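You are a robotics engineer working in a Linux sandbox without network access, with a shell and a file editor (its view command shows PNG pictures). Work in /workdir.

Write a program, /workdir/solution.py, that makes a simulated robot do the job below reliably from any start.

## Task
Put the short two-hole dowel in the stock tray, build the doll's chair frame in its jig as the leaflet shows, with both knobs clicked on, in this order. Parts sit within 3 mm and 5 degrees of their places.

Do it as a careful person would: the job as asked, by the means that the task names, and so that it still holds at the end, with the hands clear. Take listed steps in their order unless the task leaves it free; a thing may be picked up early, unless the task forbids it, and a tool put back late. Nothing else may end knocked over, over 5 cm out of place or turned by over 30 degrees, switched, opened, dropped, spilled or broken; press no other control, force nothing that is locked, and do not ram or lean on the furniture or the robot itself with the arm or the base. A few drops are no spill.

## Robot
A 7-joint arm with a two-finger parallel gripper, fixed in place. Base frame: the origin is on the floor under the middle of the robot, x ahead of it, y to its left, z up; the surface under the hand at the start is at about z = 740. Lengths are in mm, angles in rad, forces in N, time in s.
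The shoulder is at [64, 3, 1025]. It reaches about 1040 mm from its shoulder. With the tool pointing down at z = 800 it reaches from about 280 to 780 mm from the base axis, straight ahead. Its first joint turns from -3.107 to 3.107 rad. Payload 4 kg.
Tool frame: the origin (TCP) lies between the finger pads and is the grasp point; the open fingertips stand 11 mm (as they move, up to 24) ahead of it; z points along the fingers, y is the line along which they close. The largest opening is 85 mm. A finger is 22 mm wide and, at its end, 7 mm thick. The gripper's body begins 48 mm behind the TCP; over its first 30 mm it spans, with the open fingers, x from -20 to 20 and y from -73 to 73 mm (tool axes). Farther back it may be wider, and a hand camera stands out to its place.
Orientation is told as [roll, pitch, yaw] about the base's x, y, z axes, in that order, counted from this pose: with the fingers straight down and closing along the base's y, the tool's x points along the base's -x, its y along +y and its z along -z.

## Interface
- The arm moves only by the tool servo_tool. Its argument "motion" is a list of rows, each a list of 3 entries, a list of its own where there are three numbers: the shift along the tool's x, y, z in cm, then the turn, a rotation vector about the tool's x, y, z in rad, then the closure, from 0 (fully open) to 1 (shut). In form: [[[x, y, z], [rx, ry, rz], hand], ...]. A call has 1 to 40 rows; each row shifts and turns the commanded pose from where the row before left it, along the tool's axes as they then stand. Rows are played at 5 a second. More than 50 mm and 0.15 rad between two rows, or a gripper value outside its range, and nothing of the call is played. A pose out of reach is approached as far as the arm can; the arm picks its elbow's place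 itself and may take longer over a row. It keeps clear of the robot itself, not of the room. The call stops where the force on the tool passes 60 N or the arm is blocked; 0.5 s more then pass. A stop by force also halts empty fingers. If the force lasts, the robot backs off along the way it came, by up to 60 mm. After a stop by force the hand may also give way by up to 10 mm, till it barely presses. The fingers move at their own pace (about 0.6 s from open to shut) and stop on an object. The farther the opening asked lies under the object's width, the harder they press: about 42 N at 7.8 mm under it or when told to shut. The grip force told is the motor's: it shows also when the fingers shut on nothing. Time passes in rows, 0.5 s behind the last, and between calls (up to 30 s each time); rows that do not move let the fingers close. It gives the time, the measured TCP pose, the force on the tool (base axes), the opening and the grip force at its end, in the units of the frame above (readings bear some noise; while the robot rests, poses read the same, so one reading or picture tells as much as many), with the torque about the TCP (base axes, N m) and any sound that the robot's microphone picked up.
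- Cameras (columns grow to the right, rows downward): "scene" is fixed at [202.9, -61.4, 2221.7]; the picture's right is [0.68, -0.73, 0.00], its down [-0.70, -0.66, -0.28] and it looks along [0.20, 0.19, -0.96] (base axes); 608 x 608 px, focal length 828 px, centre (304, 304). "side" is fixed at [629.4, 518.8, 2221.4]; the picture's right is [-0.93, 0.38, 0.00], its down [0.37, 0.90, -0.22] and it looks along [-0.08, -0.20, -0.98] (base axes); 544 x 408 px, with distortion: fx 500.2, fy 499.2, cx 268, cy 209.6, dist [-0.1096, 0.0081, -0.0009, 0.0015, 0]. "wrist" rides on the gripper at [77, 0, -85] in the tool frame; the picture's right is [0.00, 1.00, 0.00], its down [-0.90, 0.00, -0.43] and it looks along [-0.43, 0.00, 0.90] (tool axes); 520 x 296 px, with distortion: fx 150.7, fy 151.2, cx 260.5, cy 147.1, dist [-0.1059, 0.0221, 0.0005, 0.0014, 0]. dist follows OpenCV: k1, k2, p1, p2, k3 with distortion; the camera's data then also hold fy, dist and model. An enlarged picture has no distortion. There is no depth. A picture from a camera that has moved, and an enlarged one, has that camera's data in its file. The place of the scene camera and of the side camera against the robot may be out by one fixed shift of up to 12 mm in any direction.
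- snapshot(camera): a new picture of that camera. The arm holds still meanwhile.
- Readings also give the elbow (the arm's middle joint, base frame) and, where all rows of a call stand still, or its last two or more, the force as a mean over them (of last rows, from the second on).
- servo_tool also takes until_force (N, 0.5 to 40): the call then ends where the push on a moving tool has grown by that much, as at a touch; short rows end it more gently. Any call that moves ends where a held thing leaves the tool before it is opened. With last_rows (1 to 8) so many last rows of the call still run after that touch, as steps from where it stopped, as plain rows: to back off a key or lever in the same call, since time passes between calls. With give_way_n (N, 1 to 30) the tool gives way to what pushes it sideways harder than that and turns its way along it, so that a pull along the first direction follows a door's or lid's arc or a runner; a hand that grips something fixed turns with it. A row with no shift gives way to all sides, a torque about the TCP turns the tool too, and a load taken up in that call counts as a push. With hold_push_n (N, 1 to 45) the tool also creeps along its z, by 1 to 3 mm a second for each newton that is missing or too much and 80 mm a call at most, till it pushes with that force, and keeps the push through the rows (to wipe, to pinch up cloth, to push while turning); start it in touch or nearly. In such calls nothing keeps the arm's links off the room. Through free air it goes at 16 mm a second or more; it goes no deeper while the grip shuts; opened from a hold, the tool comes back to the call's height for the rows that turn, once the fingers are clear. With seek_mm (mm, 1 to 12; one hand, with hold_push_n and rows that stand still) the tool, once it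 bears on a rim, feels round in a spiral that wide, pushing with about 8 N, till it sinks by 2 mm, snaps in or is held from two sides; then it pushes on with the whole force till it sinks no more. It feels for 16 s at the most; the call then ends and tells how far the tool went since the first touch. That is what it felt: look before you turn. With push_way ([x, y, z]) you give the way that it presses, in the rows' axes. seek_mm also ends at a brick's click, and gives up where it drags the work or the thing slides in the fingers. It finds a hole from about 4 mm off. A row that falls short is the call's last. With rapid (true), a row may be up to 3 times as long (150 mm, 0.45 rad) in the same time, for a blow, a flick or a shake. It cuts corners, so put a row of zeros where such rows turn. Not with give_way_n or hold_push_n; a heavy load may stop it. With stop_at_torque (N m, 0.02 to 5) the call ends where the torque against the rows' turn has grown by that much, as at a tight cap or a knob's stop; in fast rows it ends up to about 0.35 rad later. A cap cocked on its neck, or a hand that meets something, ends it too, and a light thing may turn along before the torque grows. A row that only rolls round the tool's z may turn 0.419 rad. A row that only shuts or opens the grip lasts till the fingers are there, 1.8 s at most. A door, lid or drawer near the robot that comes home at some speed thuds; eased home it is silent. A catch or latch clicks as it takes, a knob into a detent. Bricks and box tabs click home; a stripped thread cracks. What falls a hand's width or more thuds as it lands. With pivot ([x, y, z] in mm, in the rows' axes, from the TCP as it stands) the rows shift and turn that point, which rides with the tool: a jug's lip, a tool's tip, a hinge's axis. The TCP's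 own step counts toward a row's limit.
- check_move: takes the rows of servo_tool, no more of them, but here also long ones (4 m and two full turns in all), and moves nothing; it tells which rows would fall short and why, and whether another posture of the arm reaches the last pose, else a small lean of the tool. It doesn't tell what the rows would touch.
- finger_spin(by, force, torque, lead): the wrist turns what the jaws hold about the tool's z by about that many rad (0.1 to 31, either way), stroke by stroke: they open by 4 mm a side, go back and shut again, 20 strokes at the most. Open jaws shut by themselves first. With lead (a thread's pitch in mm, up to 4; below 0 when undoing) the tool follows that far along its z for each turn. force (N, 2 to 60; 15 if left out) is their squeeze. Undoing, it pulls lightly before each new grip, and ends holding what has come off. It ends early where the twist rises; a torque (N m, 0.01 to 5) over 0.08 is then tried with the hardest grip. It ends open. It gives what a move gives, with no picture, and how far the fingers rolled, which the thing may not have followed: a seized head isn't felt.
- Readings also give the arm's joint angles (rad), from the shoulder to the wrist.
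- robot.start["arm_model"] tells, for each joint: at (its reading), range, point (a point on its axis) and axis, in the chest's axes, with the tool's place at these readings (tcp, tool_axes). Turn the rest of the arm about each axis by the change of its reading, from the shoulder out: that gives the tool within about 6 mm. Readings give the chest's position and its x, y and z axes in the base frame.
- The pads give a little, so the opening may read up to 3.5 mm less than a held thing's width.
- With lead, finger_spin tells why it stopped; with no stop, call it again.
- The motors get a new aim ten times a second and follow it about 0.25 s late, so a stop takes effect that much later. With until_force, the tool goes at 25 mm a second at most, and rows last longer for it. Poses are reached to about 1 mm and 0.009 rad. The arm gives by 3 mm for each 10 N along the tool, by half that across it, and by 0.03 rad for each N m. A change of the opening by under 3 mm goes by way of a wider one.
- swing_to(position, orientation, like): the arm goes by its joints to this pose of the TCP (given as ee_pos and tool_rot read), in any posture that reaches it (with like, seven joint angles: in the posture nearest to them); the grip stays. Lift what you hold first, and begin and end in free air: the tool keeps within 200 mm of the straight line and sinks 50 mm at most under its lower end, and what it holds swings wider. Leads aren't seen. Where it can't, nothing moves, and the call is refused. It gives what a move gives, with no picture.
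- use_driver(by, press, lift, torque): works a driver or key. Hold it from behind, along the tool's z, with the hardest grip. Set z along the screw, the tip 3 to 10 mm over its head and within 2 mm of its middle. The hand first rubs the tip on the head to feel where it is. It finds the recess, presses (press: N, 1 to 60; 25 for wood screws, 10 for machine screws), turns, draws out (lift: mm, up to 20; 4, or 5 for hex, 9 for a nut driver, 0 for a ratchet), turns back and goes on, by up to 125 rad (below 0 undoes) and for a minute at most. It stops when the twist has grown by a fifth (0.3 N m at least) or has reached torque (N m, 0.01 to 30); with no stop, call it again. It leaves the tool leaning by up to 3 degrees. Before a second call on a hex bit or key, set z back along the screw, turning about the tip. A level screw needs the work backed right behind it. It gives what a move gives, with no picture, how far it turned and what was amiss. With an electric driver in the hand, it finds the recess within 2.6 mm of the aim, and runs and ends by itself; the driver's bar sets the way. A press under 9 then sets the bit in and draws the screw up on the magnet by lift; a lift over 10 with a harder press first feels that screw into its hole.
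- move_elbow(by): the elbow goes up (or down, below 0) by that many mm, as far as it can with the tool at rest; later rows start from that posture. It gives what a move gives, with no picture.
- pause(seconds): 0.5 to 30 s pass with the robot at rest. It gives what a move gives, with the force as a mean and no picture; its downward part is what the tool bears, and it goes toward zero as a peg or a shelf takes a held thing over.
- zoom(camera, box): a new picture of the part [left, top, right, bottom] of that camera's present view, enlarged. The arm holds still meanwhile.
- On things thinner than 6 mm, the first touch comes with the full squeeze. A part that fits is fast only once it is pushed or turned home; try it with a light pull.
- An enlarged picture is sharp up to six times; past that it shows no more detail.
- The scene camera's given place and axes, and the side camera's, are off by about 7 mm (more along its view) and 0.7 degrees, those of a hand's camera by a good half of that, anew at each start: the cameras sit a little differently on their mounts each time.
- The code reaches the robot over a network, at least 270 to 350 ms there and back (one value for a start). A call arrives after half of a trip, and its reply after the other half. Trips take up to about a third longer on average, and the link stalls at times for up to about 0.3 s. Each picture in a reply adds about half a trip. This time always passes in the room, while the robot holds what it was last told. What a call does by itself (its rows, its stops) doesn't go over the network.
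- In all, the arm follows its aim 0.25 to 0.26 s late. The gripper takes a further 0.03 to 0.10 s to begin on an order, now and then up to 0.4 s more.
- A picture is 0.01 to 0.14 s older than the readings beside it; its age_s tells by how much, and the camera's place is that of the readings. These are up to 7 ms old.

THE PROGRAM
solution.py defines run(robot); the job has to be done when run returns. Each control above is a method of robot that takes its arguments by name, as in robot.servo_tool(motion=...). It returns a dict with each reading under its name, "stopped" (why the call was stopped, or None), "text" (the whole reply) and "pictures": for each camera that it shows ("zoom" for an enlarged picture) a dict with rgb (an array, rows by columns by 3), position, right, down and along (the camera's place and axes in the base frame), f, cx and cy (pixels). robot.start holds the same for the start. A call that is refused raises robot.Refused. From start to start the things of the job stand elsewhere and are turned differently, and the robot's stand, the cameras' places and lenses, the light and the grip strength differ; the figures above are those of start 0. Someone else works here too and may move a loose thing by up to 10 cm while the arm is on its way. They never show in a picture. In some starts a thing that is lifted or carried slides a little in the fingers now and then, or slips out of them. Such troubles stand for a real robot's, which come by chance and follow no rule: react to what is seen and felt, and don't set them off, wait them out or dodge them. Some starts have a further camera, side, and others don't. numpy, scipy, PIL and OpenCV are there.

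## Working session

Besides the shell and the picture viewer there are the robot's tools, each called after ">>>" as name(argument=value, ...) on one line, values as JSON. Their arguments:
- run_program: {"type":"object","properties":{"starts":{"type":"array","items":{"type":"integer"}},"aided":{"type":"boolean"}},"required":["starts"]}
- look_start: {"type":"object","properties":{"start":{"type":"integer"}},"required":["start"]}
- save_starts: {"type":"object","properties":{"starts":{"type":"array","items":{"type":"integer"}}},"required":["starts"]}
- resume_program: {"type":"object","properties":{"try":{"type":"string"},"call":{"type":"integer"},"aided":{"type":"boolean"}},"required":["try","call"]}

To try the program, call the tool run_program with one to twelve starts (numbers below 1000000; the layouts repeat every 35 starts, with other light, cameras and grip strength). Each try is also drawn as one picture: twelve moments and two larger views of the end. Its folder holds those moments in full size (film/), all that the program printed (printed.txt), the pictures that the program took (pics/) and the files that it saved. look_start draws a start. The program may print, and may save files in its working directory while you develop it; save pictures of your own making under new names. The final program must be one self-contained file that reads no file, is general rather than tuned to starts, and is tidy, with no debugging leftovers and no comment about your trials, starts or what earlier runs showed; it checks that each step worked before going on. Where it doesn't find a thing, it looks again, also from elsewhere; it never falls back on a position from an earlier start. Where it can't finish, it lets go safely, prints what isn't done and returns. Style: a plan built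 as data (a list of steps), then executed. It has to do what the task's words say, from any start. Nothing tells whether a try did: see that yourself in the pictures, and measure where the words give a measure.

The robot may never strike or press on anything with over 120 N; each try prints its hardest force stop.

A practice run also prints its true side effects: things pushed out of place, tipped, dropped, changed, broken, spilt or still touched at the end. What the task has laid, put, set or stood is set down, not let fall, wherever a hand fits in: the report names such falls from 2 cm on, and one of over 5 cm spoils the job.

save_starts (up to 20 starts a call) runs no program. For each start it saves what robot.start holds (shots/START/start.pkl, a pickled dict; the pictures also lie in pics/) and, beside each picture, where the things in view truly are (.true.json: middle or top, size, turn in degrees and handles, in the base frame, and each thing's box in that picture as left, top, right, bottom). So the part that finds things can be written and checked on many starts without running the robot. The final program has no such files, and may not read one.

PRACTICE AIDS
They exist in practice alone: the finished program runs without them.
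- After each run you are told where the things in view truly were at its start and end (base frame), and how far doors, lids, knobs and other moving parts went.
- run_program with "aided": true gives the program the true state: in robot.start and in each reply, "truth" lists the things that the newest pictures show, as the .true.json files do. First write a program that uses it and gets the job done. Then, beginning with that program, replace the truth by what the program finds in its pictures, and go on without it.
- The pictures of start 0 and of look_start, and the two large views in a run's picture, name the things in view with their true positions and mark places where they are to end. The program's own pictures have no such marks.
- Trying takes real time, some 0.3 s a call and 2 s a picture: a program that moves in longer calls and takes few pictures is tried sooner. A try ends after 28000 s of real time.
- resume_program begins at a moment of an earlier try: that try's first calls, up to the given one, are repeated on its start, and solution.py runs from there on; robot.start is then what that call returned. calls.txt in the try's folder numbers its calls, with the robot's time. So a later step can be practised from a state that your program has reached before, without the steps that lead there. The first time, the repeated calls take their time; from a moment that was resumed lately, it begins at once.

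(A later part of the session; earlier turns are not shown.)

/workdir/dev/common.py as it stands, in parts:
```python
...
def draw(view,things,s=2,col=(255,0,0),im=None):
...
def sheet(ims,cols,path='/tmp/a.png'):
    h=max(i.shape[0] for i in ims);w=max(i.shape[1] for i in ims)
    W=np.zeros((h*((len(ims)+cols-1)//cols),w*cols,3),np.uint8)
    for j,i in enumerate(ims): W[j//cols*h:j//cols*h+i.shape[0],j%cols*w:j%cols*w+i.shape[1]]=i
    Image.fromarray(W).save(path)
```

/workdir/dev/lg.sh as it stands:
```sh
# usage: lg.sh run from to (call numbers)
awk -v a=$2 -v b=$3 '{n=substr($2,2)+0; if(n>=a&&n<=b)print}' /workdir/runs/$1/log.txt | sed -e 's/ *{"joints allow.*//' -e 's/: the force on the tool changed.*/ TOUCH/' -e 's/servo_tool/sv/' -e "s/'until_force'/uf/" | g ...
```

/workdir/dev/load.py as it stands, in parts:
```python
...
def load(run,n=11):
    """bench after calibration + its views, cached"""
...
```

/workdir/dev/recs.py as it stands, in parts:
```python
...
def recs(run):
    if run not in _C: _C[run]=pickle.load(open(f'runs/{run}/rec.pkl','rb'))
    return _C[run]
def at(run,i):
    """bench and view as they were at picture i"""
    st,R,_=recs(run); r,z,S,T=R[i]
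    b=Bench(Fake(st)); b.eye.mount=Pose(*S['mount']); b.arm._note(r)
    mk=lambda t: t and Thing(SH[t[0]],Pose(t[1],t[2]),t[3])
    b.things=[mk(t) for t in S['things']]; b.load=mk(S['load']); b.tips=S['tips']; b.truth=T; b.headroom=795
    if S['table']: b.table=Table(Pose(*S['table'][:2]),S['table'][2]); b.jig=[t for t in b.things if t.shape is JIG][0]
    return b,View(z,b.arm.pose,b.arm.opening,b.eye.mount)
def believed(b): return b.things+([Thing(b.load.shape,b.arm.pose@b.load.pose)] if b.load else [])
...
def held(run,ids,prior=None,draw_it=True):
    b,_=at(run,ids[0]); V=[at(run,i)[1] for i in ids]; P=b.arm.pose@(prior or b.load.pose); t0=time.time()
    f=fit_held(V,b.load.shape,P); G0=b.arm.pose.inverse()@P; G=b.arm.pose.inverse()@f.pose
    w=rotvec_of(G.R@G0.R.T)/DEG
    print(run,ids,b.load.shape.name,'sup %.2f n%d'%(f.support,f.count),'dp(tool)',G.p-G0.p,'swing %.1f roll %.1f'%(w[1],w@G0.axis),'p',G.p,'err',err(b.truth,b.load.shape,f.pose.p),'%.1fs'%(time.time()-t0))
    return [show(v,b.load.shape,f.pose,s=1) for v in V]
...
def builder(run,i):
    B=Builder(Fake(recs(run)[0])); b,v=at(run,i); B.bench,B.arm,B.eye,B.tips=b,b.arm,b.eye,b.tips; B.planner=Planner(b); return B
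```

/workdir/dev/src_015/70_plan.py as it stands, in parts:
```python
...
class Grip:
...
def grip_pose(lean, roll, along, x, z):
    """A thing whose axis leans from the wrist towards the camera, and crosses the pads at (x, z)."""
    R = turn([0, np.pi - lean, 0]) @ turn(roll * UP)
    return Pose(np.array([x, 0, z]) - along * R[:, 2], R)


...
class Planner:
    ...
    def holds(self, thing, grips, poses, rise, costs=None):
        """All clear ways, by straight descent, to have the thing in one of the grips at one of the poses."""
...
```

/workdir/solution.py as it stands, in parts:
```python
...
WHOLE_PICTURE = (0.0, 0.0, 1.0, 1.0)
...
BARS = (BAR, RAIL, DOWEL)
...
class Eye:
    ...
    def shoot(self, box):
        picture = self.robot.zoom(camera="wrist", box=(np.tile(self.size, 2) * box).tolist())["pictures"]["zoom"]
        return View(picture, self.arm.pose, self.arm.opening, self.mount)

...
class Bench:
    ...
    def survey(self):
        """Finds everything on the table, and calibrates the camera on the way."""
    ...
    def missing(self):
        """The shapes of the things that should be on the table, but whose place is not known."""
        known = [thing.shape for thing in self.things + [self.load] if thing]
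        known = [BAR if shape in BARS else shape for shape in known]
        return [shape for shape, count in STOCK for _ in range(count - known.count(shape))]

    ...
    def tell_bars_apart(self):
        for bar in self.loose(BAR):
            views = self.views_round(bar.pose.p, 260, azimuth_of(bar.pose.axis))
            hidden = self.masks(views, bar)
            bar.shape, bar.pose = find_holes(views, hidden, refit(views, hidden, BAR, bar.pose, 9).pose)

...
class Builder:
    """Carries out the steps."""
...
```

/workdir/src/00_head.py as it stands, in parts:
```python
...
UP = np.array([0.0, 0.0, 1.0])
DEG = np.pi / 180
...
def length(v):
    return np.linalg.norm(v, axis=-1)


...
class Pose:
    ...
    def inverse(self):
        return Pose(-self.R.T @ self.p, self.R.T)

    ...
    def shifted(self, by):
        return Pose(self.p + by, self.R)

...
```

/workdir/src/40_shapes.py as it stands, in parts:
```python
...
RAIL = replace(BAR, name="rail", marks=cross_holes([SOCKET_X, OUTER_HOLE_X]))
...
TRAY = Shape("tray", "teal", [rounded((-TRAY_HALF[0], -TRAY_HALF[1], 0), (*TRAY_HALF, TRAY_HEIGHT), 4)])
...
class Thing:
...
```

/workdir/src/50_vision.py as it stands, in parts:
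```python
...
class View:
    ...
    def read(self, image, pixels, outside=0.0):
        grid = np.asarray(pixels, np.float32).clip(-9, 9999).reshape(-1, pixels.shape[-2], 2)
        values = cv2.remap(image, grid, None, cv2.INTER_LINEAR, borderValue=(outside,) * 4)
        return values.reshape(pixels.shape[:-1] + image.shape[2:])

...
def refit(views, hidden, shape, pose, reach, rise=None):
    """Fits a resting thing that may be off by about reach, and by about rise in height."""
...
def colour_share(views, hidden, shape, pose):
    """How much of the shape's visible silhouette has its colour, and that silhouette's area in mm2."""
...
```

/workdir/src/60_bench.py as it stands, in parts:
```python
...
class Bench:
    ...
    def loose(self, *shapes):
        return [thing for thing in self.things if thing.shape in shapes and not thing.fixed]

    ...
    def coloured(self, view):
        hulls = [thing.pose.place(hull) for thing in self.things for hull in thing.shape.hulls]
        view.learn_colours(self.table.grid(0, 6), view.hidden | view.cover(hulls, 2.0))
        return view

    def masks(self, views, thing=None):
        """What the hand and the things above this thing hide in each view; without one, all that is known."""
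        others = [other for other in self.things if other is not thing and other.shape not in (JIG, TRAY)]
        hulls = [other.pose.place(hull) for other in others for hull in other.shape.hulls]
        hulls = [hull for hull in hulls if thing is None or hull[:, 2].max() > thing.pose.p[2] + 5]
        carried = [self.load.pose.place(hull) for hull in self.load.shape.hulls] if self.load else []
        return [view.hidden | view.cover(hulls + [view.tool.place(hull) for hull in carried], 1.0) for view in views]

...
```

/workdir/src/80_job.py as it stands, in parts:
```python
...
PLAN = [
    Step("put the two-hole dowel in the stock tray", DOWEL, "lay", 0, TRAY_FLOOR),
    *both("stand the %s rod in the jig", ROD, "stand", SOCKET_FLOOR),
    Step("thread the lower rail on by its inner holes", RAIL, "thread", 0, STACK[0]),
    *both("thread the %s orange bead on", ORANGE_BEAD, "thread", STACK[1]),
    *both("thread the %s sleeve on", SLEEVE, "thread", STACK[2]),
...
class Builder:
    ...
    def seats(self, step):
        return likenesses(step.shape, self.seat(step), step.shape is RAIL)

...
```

```bash
cd /workdir && cat > /tmp/t.py <<'E'
exec(open('/workdir/dev/recs.py').read())
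ims=[]
for i in (22,23):
    b,v=at('020_start20',i); b.coloured(v); T=b.loose(TRAY)[0]; m=b.masks([v],T)[0]
    im=draw(v,believed(b),1.4); cs,_=cv2.findContours(cv2.resize(m,None,fx=1.4,fy=1.4),cv2.RETR_LIST,cv2.CHAIN_APPROX_SIMPLE); cv2.drawContours(im,cs,-1,(0,255,255),1); ims.append(im)
    print(colour_share([v],[m],TRAY,T.pose), refit([v],[m],TRAY,T.pose,4,rise=.3))
sheet(ims,2)
E
python /tmp/t.py; sh dev/lg.sh 020_start20 76 260 170 | grep -v "zoom\|swing_to\|sv 3\|> travel" | head -70
```

```text
(np.float64(0.8967087533079078), np.float64(3890.436537192318)) Fit(pose=Pose(p=array([350.41, 117.6 , 740.19]), R=array([[-0., -1., -0.],
       [ 1., -0.,  0.],
       [-0., -0.,  1.]])), support=np.float64(0.9425287356321839), count=87)
(np.float64(0.9012367562071918), np.float64(3890.436537192318)) Fit(pose=Pose(p=array([350.43, 117.6 , 740.19]), R=array([[-0., -1., -0.],
       [ 1., -0.,  0.],
       [-0., -0.,  1.]])), support=np.float64(0.9186046511627907), count=86)
 200.3 #77 < travel Hold(lean -120 roll 0 p[ 0.4 0. 19.7] tilt 30 yroll 0 cost 3.0 q[0.8 0.6 0. 2. 0.4 1. 0.5]) 
 201.8 #78 < carry_to Pose([348.6 117.6 757.7] ax[ 0.3 -100. 0. ]) 
 201.8 #78 > confirm <tray [348.6 117.6 740.2]>
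 201.8 #78 > gone_from_view 
 201.8 #79 < gone_from_view [<tray [348.6 117.6 740.2]>] 
 201.8 #79 > measure <tray [348.6 117.6 740.2]>
 201.8 #80 < measure Fit([350.3 117.6 740.2] ax[ -0. 0. 100.] sup 0.76 n38) 
 201.8 #80 > find_again [<tray [348.6 117.6 740.2]>]
 201.8 #80 > search_for tray [348.6 117.6 740.2]
 231.2 #89 > take_stock [, , ] 
 264.9 #107 > take_stock [6] 
 264.9 #107 < search_for cpu 4
 264.9 #107 < find_again cpu 4
 264.9 #107 ! confirm the tray was not where it had been
 264.9 #107 ! fit_in the tray was not where it had been
 264.9 #107 > recover put the two-hole dowel in the stock tray
 264.9 #107 < recover False 
 264.9 #107 > fit_in put the two-hole dowel in the stock tray
 299.2 #125 > take_stock [6] 
 299.2 #125 < search_for cpu 3
 299.2 #125 ! fit_in the tray was not found
 299.2 #125 > recover put the two-hole dowel in the stock tray
 299.2 #125 < recover False 
 299.2 #125 > fit_in put the two-hole dowel in the stock tray
 333.2 #143 > take_stock [6] 
 333.2 #143 ! fit_in the tray was not found
 333.2 #143 > recover put the two-hole dowel in the stock tray
 333.2 #143 < recover False 
 333.2 #143 > fit_in put the two-hole dowel in the stock tray
 367.5 #161 > take_stock [6] 
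 367.5 #161 ! fit_in the tray was not found
 367.5 #161 > recover put the two-hole dowel in the stock tray
 367.5 #161 < recover False 
 367.5 #161 > fit_in put the two-hole dowel in the stock tray
 400.4 #177 ! travel a swing was stopped: the held thing left the tool; the commanded pose is now the measured one
 400.4 #177 ! search_for a swing was stopped: the held thing left the tool; the commanded pose is now the measured one
 400.4 #177 ! fit_in a swing was stopped: the held thing left the tool; the commanded pose is now the measured one
 400.4 #177 > recover put the two-hole dowel in the stock tray
 432.2 #195 > take_stock [6] 
 432.2 #195 > let_go 30
 435.6 #196 . sv 2 [ 404.3 -363.2 1041.2] F [ 0.2 0. -0.1] w 32.0 0.0 
 437.2 #197 . sv 4 [ 404. -363.1 1070.9] F [ 0.3 -0.2 0.2] w 32.0 0.1 
 437.2 #197 > search_for dowel [ 373.9 -289.2 892.7]
 472.3 #206 > take_stock [, , ] 
 472.3 #206 < recover False cpu 6
 472.3 #206 > fetch put the two-hole dowel in the stock tray
 472.3 #206 > search_for rail or dowel
 472.3 #206 > picks <dowel [ 351.6 -395.8 772.8]> [72] 80.0 True
 472.3 #206 < picks [2547] cpu 19
 472.3 #206 > pick_up [2547]
 494.9 #207 . sv 2 [ 488. -177.6 938.4] F [-0. 0. 0.1] w 32.0 0.0 
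 497.8 #208 < travel Hold(lean 108 roll 0 p[20.9 0. 24.3] tilt 18 yroll 0 cost 5.7 q[-0.7 0.6 0. 1.7 0.4 0.9 -1.8]) 
 499.3 #209 > confirm <dowel [ 351.6 -395.8 772.8]>
 499.3 #209 > gone_from_view 
 499.3 #210 < gone_from_view [] 
 499.3 #210 > measure <dowel [ 351.6 -395.8 772.8]>
 499.3 #211 < measure Fit([ 351.5 -396.8 772.8] ax[59.3 80.6 0.2] sup 0.88 n211) 
 502.1 #212 . sv 4 [ 367.2 -374.9 834.8] F [ 0. -0. -0.3] w 32.0 0.0 
 505.0 #213 . sv 10 {uf: 5} [ 367.5 -375.2 796.3] F [-1. 0.2 -0.3] w 32.0 0.1 
 506.9 #214 . sv 5 {uf: 5} [ 367.5 -375.2 790.5] F [-0.4 0. -0.2] w 32.0 0.1 
 506.9 #214 > measure <dowel [ 351.5 -396.8 772.8]>
 506.9 #215 < measure Fit([ 351. -397.6 772.8] ax[59.2 80.6 0.2] sup 0.88 n153) 
 508.9 #216 . sv 2 [ 367.6 -375.2 790.6] F [-0.2 0. 0. ] w 25.8 34.7 
 511.7 #217 . sv 10 [ 367.8 -374. 869.8] F [-0.1 0.1 -0.4] w 25.8 34.8 
 511.7 #217 < fetch cpu 19
 511.7 #217 > fit_in put the two-hole dowel in the stock tray
 511.7 #217 > carry_to [72] 80.0
 511.7 #217 ! travel there is no clear way to go
 511.7 #217 ! carry_to there is no clear way to go
 511.7 #217 ! fit_in there is no clear way to go
```

View /tmp/a.png

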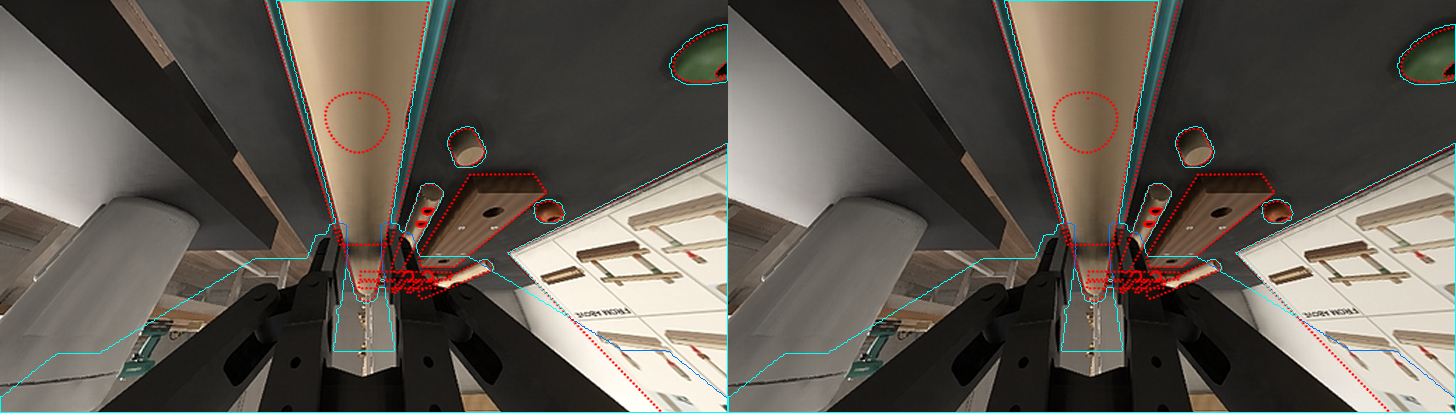

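```bash
cd /workdir && python - <<'E'
import json
d=json.load(open('shots/20/pics/000_scene.true.json'))
for t in d['things']:
    if 'tray' in t['name'] or 'rest' in t['name'] or 'leaf' in t['name']: print(t)
print([k for k in d if k!='things'])
E
cat dev/survey_main.py; cat > dev/expS.py <<'E'

def _run(robot):
    b = Builder(robot).bench
    b.survey()
    b.tell_bars_apart()
    b.eye.shoot(WHOLE_PICTURE)
    print('missing', [s.name for s in b.missing()], [t.shape.name for t in b.loose(*BARS)])
E
cat src/*.py dev/log.py dev/expS.py > solution.py; python -m py_compile solution.py
```

```text
{'name': 'stock tray inside', 'top': [349.0, 118.0, 745.0], 'size': [316.0, 66.0], 'yaw': 90.0}
{'name': 'chair frame leaflet', 'centre': [778.0, 30.0, 873.0], 'size': [420.0, 193.0, 265.0], 'yaw': -99.0, 'tilt': 0, 'foot_top_z': [740.0, 1005.0], 'box': [339, 117, 554, 339]}
{'name': 'long dowel rest', 'centre': [448.0, -366.0, 748.0], 'size': [124.0, 248.0, 17.0], 'yaw': -94.0, 'tilt': 0, 'foot_top_z': [740.0, 757.0], 'box': [374, 398, 551, 529]}
['time_s']
import pickle,time
def run(robot):
    arm=Arm(robot); c=robot.start['pictures']['scene']
    M=c['position']+c['along']*(740-c['position'][2])/c['along'][2]
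    az=azimuth_of(M-arm.kin.shoulder); out=level(az); left=level(az+np.pi/2)
    solids=[Block.box(ORIGIN,(-2e3,-2e3,0),(2e3,2e3,990))]
    r=length(M[:2]-arm.kin.shoulder[:2]); M=M+out*(np.clip(r,400,520)-r)
    data=[]
    for k,(d,s,tilt) in enumerate(((0,0,0.3),(-20,-210,0),(60,-200,0.6),(60,200,0.6),(-20,210,0))):
        P=M+out*d+left*s; P[2]=1070
        paths=[[Pose(P,hand_frame(az+da,tilt))] for da in ((0,) if k==0 else np.arange(-0.6,0.61,0.3))]
        opts=sorted(arm.postures(paths),key=lambda o:o[2]+0.3*arm.effort(o[1][0]))
        i,q,_=opts[0]
        t=time.time(); rt=arm.route(q[0],hand_skin(85),solids if k else [Block.box(ORIGIN,(-2e3,-2e3,0),(2e3,2e3,930))]); t1=time.time()
        t0=arm.reply['t']; arm.swing(rt,paths[i][0]); print(k,len(rt),round(t1-t,2),round(time.time()-t1,1),round(arm.reply['t']-t0,1),(arm.q-q[0]).round(2),(arm.pose.p-P).round(1))
        p0=arm.pose.p; arm.rest(2); print('   ',(arm.pose.p-p0).round(1))
        for box in ([0,0,520,296],[115,0,405,165]):
            data.append((arm.reply,robot.zoom(camera='wrist',box=box)['pictures']['zoom']))
    pickle.dump((robot.start,data),open('survey.pkl','wb'))
```

>>> run_program(starts=[13,14], aided=true)

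```text
start 13: the program ran to its end; ended at 119 s after 36 calls; force stops 0; side effects: none; picture: runs/021_start13/film.png
truly, at the start (base frame, mm): short two-hole dowel middle [273.0, -465.0, 753.0], turned -101.0 degrees; stock tray inside top [323.0, -37.0, 745.0], turned 95.0 degrees; knobbed rod middle [437.0, -403.0, 758.0], turned 0.0 degrees; four-hole rail middle [386.0, -400.0, 765.0], turned -90.0 degrees; frame bead middle [318.0, 212.0, 751.0], turned 42.0 degrees; frame bead middle [425.0, -112.0, 751.0], turned -20.0 degrees; corded sleeve middle [579.0, 148.0, 774.0], turned 29.0 degrees; knobbed rod middle [488.0, -403.0, 758.0], turned 0.0 degrees; four-hole rail middle [610.0, -460.0, 753.0], turned 102.0 degrees; frame bead middle [573.0, -29.0, 751.0], turned 85.0 degrees; frame bead middle [427.0, 154.0, 751.0], turned -163.0 degrees; corded sleeve middle [513.0, 329.0, 774.0], turned -154.0 degrees; end knob middle [369.0, 281.0, 752.0], turned 133.0 degrees; end knob middle [662.0, 145.0, 752.0], turned -36.0 degrees; long dowel rest middle [435.0, -400.0, 748.0], turned -90.0 degrees; stock tray middle [323.0, -37.0, 755.0], turned 95.0 degrees
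truly, at the end (base frame, mm): short two-hole dowel middle [273.0, -465.0, 753.0], turned -101.0 degrees; stock tray inside top [323.0, -37.0, 745.0], turned 95.0 degrees; knobbed rod middle [437.0, -403.0, 758.0], turned 0.0 degrees; four-hole rail middle [386.0, -400.0, 765.0], turned -90.0 degrees; frame bead middle [318.0, 212.0, 751.0], turned 42.0 degrees; frame bead middle [425.0, -112.0, 751.0], turned -20.0 degrees; corded sleeve middle [579.0, 148.0, 774.0], turned 29.0 degrees; knobbed rod middle [488.0, -403.0, 758.0], turned 0.0 degrees; four-hole rail middle [610.0, -460.0, 753.0], turned 102.0 degrees; frame bead middle [573.0, -29.0, 751.0], turned 85.0 degrees; frame bead middle [427.0, 154.0, 751.0], turned -163.0 degrees; corded sleeve middle [513.0, 329.0, 774.0], turned -154.0 degrees; end knob middle [369.0, 281.0, 752.0], turned 133.0 degrees; end knob middle [662.0, 145.0, 752.0], turned -36.0 degrees; long dowel rest middle [435.0, -400.0, 748.0], turned -90.0 degrees
missing [] ['rail', 'rail', 'dowel']
t 87.9 calls 36 pics 12

start 14: the program ran to its end; ended at 116 s after 38 calls; force stops 0; side effects: none; picture: runs/021_start14/film.png
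truly, at the start (base frame, mm): short two-hole dowel middle [292.0, -384.0, 765.0], turned -87.0 degrees; stock tray inside top [320.0, 0.0, 745.0], turned -90.0 degrees; knobbed rod middle [399.0, -381.0, 758.0], turned 3.0 degrees; four-hole rail middle [348.0, -381.0, 765.0], turned -87.0 degrees; frame bead middle [587.0, -133.0, 751.0], turned 17.0 degrees; frame bead middle [423.0, 155.0, 751.0], turned 118.0 degrees; corded sleeve middle [419.0, -171.0, 774.0], turned -73.0 degrees; knobbed rod middle [450.0, -378.0, 758.0], turned 3.0 degrees; four-hole rail middle [501.0, -373.0, 765.0], turned -87.0 degrees; frame bead middle [492.0, 129.0, 751.0], turned 38.0 degrees; frame bead middle [428.0, -20.0, 751.0], turned -173.0 degrees; corded sleeve middle [544.0, 228.0, 774.0], turned -108.0 degrees; end knob middle [414.0, -72.0, 752.0], turned -172.0 degrees; end knob middle [659.0, 160.0, 752.0], turned 178.0 degrees; stock tray middle [320.0, 0.0, 755.0], turned -90.0 degrees
truly, at the end (base frame, mm): short two-hole dowel middle [292.0, -384.0, 765.0], turned -87.0 degrees; stock tray inside top [320.0, 0.0, 745.0], turned -90.0 degrees; knobbed rod middle [399.0, -381.0, 758.0], turned 3.0 degrees; four-hole rail middle [348.0, -381.0, 765.0], turned -87.0 degrees; frame bead middle [587.0, -133.0, 751.0], turned 17.0 degrees; frame bead middle [423.0, 155.0, 751.0], turned 118.0 degrees; corded sleeve middle [419.0, -171.0, 774.0], turned -73.0 degrees; knobbed rod middle [450.0, -378.0, 758.0], turned 3.0 degrees; four-hole rail middle [501.0, -373.0, 765.0], turned -87.0 degrees; frame bead middle [492.0, 129.0, 751.0], turned 38.0 degrees; frame bead middle [428.0, -20.0, 751.0], turned -173.0 degrees; corded sleeve middle [544.0, 228.0, 774.0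], turned -108.0 degrees; end knob middle [414.0, -72.0, 752.0], turned -172.0 degrees; end knob middle [659.0, 160.0, 752.0], turned 178.0 degrees; long dowel rest middle [397.0, -378.0, 748.0], turned -87.0 degrees
missing [] ['rail', 'rail', 'dowel']
t 84.7 calls 38 pics 12
```

```bash
cd /workdir && sh dev/lg.sh 020_start16 126 139 200 | grep -v zoom; cat > /tmp/t.py <<'E'
exec(open('/workdir/dev/recs.py').read())
B=builder('020_start16',36); b=B.bench; print(b.load and b.load.shape.name, b.arm.pose.p)
B=builder('020_start16',35); b=B.bench; st=PLAN[3]
th=min(b.loose(RAIL),key=lambda t:length(t.pose.p-b.arm.pose.p)); held=b.arm.pose.inverse()@th.pose; b.things.remove(th); b.load=Thing(RAIL,held.shifted([0,-held.p[1],0])); print(held)
H=B.planner.holds(b.load,[Grip(b.load.pose,0)],[p.shifted(3*UP) for p in B.seats(st)],st.rise-3); print(len(H))
for h in H: print(h.cost,h.posture,h.tool.p)
G=grip_pose(98*DEG,16*DEG,0,0,19.5); print(G)
for G in (G,grip_pose(98*DEG,-16*DEG,0,0,19.5)):
  H=B.planner.holds(b.load,[Grip(G,0)],B.seats(st),st.rise); print(len(H),[(h.cost,h.posture) for h in H])
E
python /tmp/t.py
```

```text
 306.8 #126 tip 0 0.8 90 [-0.2 -0.4 0. ]
 306.8 #127 tip 0 0.8 91 [-0.3 0.2 0. ]
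 306.8 #127 < carry_out cpu 7
 306.8 #127 > carry_out thread the lower rail on by its inner holes
 306.8 #127 > fetch thread the lower rail on by its inner holes
 306.8 #127 > search_for rail or dowel
 306.8 #127 > picks <rail [ 610.6 -362.5 752.2]> [4] 204.0 True
 306.8 #127 < picks [8] cpu 3
 306.8 #127 > picks <rail [ 445.9 -187.4 752.2]> [4] 204.0 True
 306.8 #127 < picks [] 
 306.8 #127 > pick_up [8]
 314.0 #128 . sv 2 [ 446.6 -151.3 1051.8] F [-0.1 -0.1 -0. ] w 32.7 0.0 
 314.0 #128 > travel [8]
 319.8 #129 . swing_to 0 [ 615. -360.4 851.2] F [-0.2 -0.5 0. ] w 32.7 0.0 
 319.8 #129 < travel Hold(lean 98 roll 16 p[ 0. 0. 19.5] tilt 15 yroll 13 cost 5.4 q[-0.5 1.2 0. 0.4 0.2 1.7 -1.3]) 
 321.2 #130 . sv 3 [ 615.2 -360.3 850.8] F [ 0.1 -0.3 0.3] w 32.7 0.0 
 321.2 #130 > confirm <rail [ 610.6 -362.5 752.2]>
 321.2 #130 > gone_from_view 
 321.2 #131 < gone_from_view [] 
 321.2 #131 > measure <rail [ 610.6 -362.5 752.2]>
 321.2 #132 < measure Fit([ 610.2 -362. 752.3] ax[19.3 98.1 -0. ] sup 1.00 n225) 
 323.8 #133 . sv 4 [ 615.2 -360.2 816.3] F [-0. -0.3 -0.5] w 32.7 0.1 
 326.6 #134 . sv 10 {uf: 5} [ 615. -360.2 775.6] F [ 1. 0.2 -0.1] w 32.7 0.0 
 328.3 #135 . sv 4 {uf: 5} [ 615.6 -360.4 771. ] F [0.2 0.3 0.4] w 32.7 0.0 
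 328.3 #135 > measure <rail [ 610.2 -362. 752.3]>
 328.3 #136 < measure Fit([ 610.2 -362. 752.3] ax[19.2 98.1 -0. ] sup 1.00 n168) 
 330.2 #137 . sv 2 [ 615.9 -360.6 771.3] F [0.4 0. 0.7] w 25.6 31.2 
 332.8 #138 . sv 9 [ 616.6 -360.7 850.9] F [-0.2 -0. -0.1] w 25.6 30.0 
 332.8 #138 < fetch cpu 5
 332.8 #138 > fit_in thread the lower rail on by its inner holes
 332.8 #138 > carry_to [4] 204.0
 332.8 #138 > travel []
 332.8 #138 ! travel there is no clear way to go
 332.8 #138 ! carry_to there is no clear way to go
 332.8 #138 ! fit_in there is no clear way to go
 332.8 #138 > recover thread the lower rail on by its inner holes
 332.8 #138 < recover False 
 332.8 #138 > fit_in thread the lower rail on by its inner holes
 332.8 #138 > carry_to [4] 204.0
 332.8 #138 > travel []
 332.8 #138 ! travel there is no clear way to go
 332.8 #138 ! carry_to there is no clear way to go
 332.8 #138 ! fit_in there is no clear way to go
 332.8 #138 > recover thread the lower rail on by its inner holes
 332.8 #138 < recover False 
 332.8 #138 > fit_in thread the lower rail on by its inner holes
 332.8 #138 > carry_to [4] 204.0
 332.8 #138 > travel []
 332.8 #138 ! travel there is no clear way to go
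 332.8 #138 ! carry_to there is no clear way to go
 332.8 #138 ! fit_in there is no clear way to go
 332.8 #138 > recover thread the lower rail on by its inner holes
 332.8 #138 < recover False 
 332.8 #138 > fit_in thread the lower rail on by its inner holes
 332.8 #138 > carry_to [4] 204.0
 332.8 #138 > travel []
 332.8 #138 ! travel there is no clear way to go
 332.8 #138 ! carry_to there is no clear way to go
 332.8 #138 ! fit_in there is no clear way to go
 332.8 #138 > recover thread the lower rail on by its inner holes
 332.8 #138 < recover False 
 332.8 #138 > fit_in thread the lower rail on by its inner holes
 332.8 #138 > carry_to [4] 204.0
 332.8 #138 > travel []
 332.8 #138 ! travel there is no clear way to go
 332.8 #138 ! carry_to there is no clear way to go
 332.8 #138 ! fit_in there is no clear way to go
 332.8 #138 > recover thread the lower rail on by its inner holes
 332.8 #138 < recover False 
 332.8 #138 > fit_in thread the lower rail on by its inner holes
 332.8 #138 > carry_to [4] 204.0
 332.8 #138 > travel []
 332.8 #138 ! travel there is no clear way to go
 332.8 #138 ! carry_to there is no clear way to go
 332.8 #138 ! fit_in there is no clear way to go
 332.8 #138 > recover thread the lower rail on by its inner holes
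 332.8 #138 < recover False 
 332.8 #138 > fit_in thread the lower rail on by its inner holes
 332.8 #138 > carry_to [4] 204.0
 332.8 #138 > travel []
 332.8 #138 ! travel there is no clear way to go
 332.8 #138 ! carry_to there is no clear way to go
 332.8 #138 ! fit_in there is no clear way to go
 332.8 #138 > recover thread the lower rail on by its inner holes
 332.8 #138 < recover False 
 332.8 #138 > fit_in thread the lower rail on by its inner holes
 332.8 #138 > carry_to [4] 204.0
 332.8 #138 > travel []
 332.8 #138 ! travel there is no clear way to go
 332.8 #138 ! carry_to there is no clear way to go
 332.8 #138 ! fit_in there is no clear way to go
 332.8 #138 > recover thread the lower rail on by its inner holes
 332.8 #138 < recover False 
 332.8 #138 > fit_in thread the lower rail on by its inner holes
 332.8 #138 > carry_to [4] 204.0
 332.8 #138 > travel []
 332.8 #138 ! travel there is no clear way to go
 332.8 #138 ! carry_to there is no clear way to go
 332.8 #138 ! fit_in there is no clear way to go
 332.8 #138 > recover thread the lower rail on by its inner holes
 332.8 #138 < recover False 
 332.8 #138 > fit_in thread the lower rail on by its inner holes
 332.8 #138 > carry_to [4] 204.0
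 332.8 #138 > travel []
 332.8 #138 ! travel there is no clear way to go
 332.8 #138 ! carry_to there is no clear way to go
 332.8 #138 ! fit_in there is no clear way to go
 332.8 #138 > recover thread the lower rail on by its inner holes
 332.8 #138 < recover False 
 332.8 #138 ! carry_out all attempts to thread the lower rail on by its inner holes failed
 332.8 #138 > stand_down 
 332.8 #138 > set_aside 
 332.8 #138 > carry_to [864] 80.0 [864]
 332.8 #138 > travel [181]
 337.0 #139 . swing_to 0 [ 601.2 -351.8 1254.2] F [0.6 1.5 0.5] w 25.6 30.4 
None [572.9 215.3 984.2]
Pose(p=array([-0.15,  0.73, 19.54]), R=array([[-0.14, -0.03, -0.99],
       [-0.23,  0.97,  0.  ],
       [ 0.96,  0.22, -0.14]]))
4
3.586010807485348 [-0.2   0.55  0.    1.27  0.18  1.52 -1.38] [ 504.07 -147.71  806.09]
3.669640447318068 [-0.49  0.3   0.    1.66 -0.27  1.06  2.2 ] [ 495.32 -152.91  806.09]
4.464688511254097 [-0.48  0.6  -0.5   1.26 -2.72 -1.58  1.56] [ 504.07 -147.71  806.09]
4.092434536415155 [ 0.21  0.41  1.    1.69  2.5  -1.22 -0.59] [ 495.32 -152.91  806.09]
Pose(p=array([ 0. ,  0. , 19.5]), R=array([[ 0.13, -0.04,  0.99],
       [ 0.28,  0.96,  0.  ],
       [-0.95,  0.27,  0.14]]))
4 [(np.float64(2.144983125634772), array([-0.51,  0.27,  0.  ,  1.72, -0.31,  1.  ,  2.25])), (np.float64(1.8774517419776702), array([-0.2 ,  0.59,  0.  ,  1.22,  0.19,  1.58, -1.38])), (np.float64(2.324867482478081), array([ 0.21,  0.38,  1.  ,  1.74,  2.47, -1.16, -0.55])), (np.float64(2.514050185445746), array([-0.46,  0.64, -0.5 ,  1.2 , -2.71, -1.65,  1.56]))]
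4 [(np.float64(2.2158910817451227), array([-0.36,  0.65,  0.  ,  1.1 , -0.04,  1.7 ,  1.91])), (np.float64(2.435045796306812), array([-0.7 ,  0.23, -0.5 ,  1.81,  0.25,  0.84, -1.5 ])), (np.float64(2.9717654758576524), array([-0.11,  0.68,  0.5 ,  1.11,  2.86, -1.73, -1.03])), (np.float64(2.5932453581346167), array([-1.06,  0.34, -1.  ,  1.8 , -2.63, -0.9 ,  1.41]))]
```

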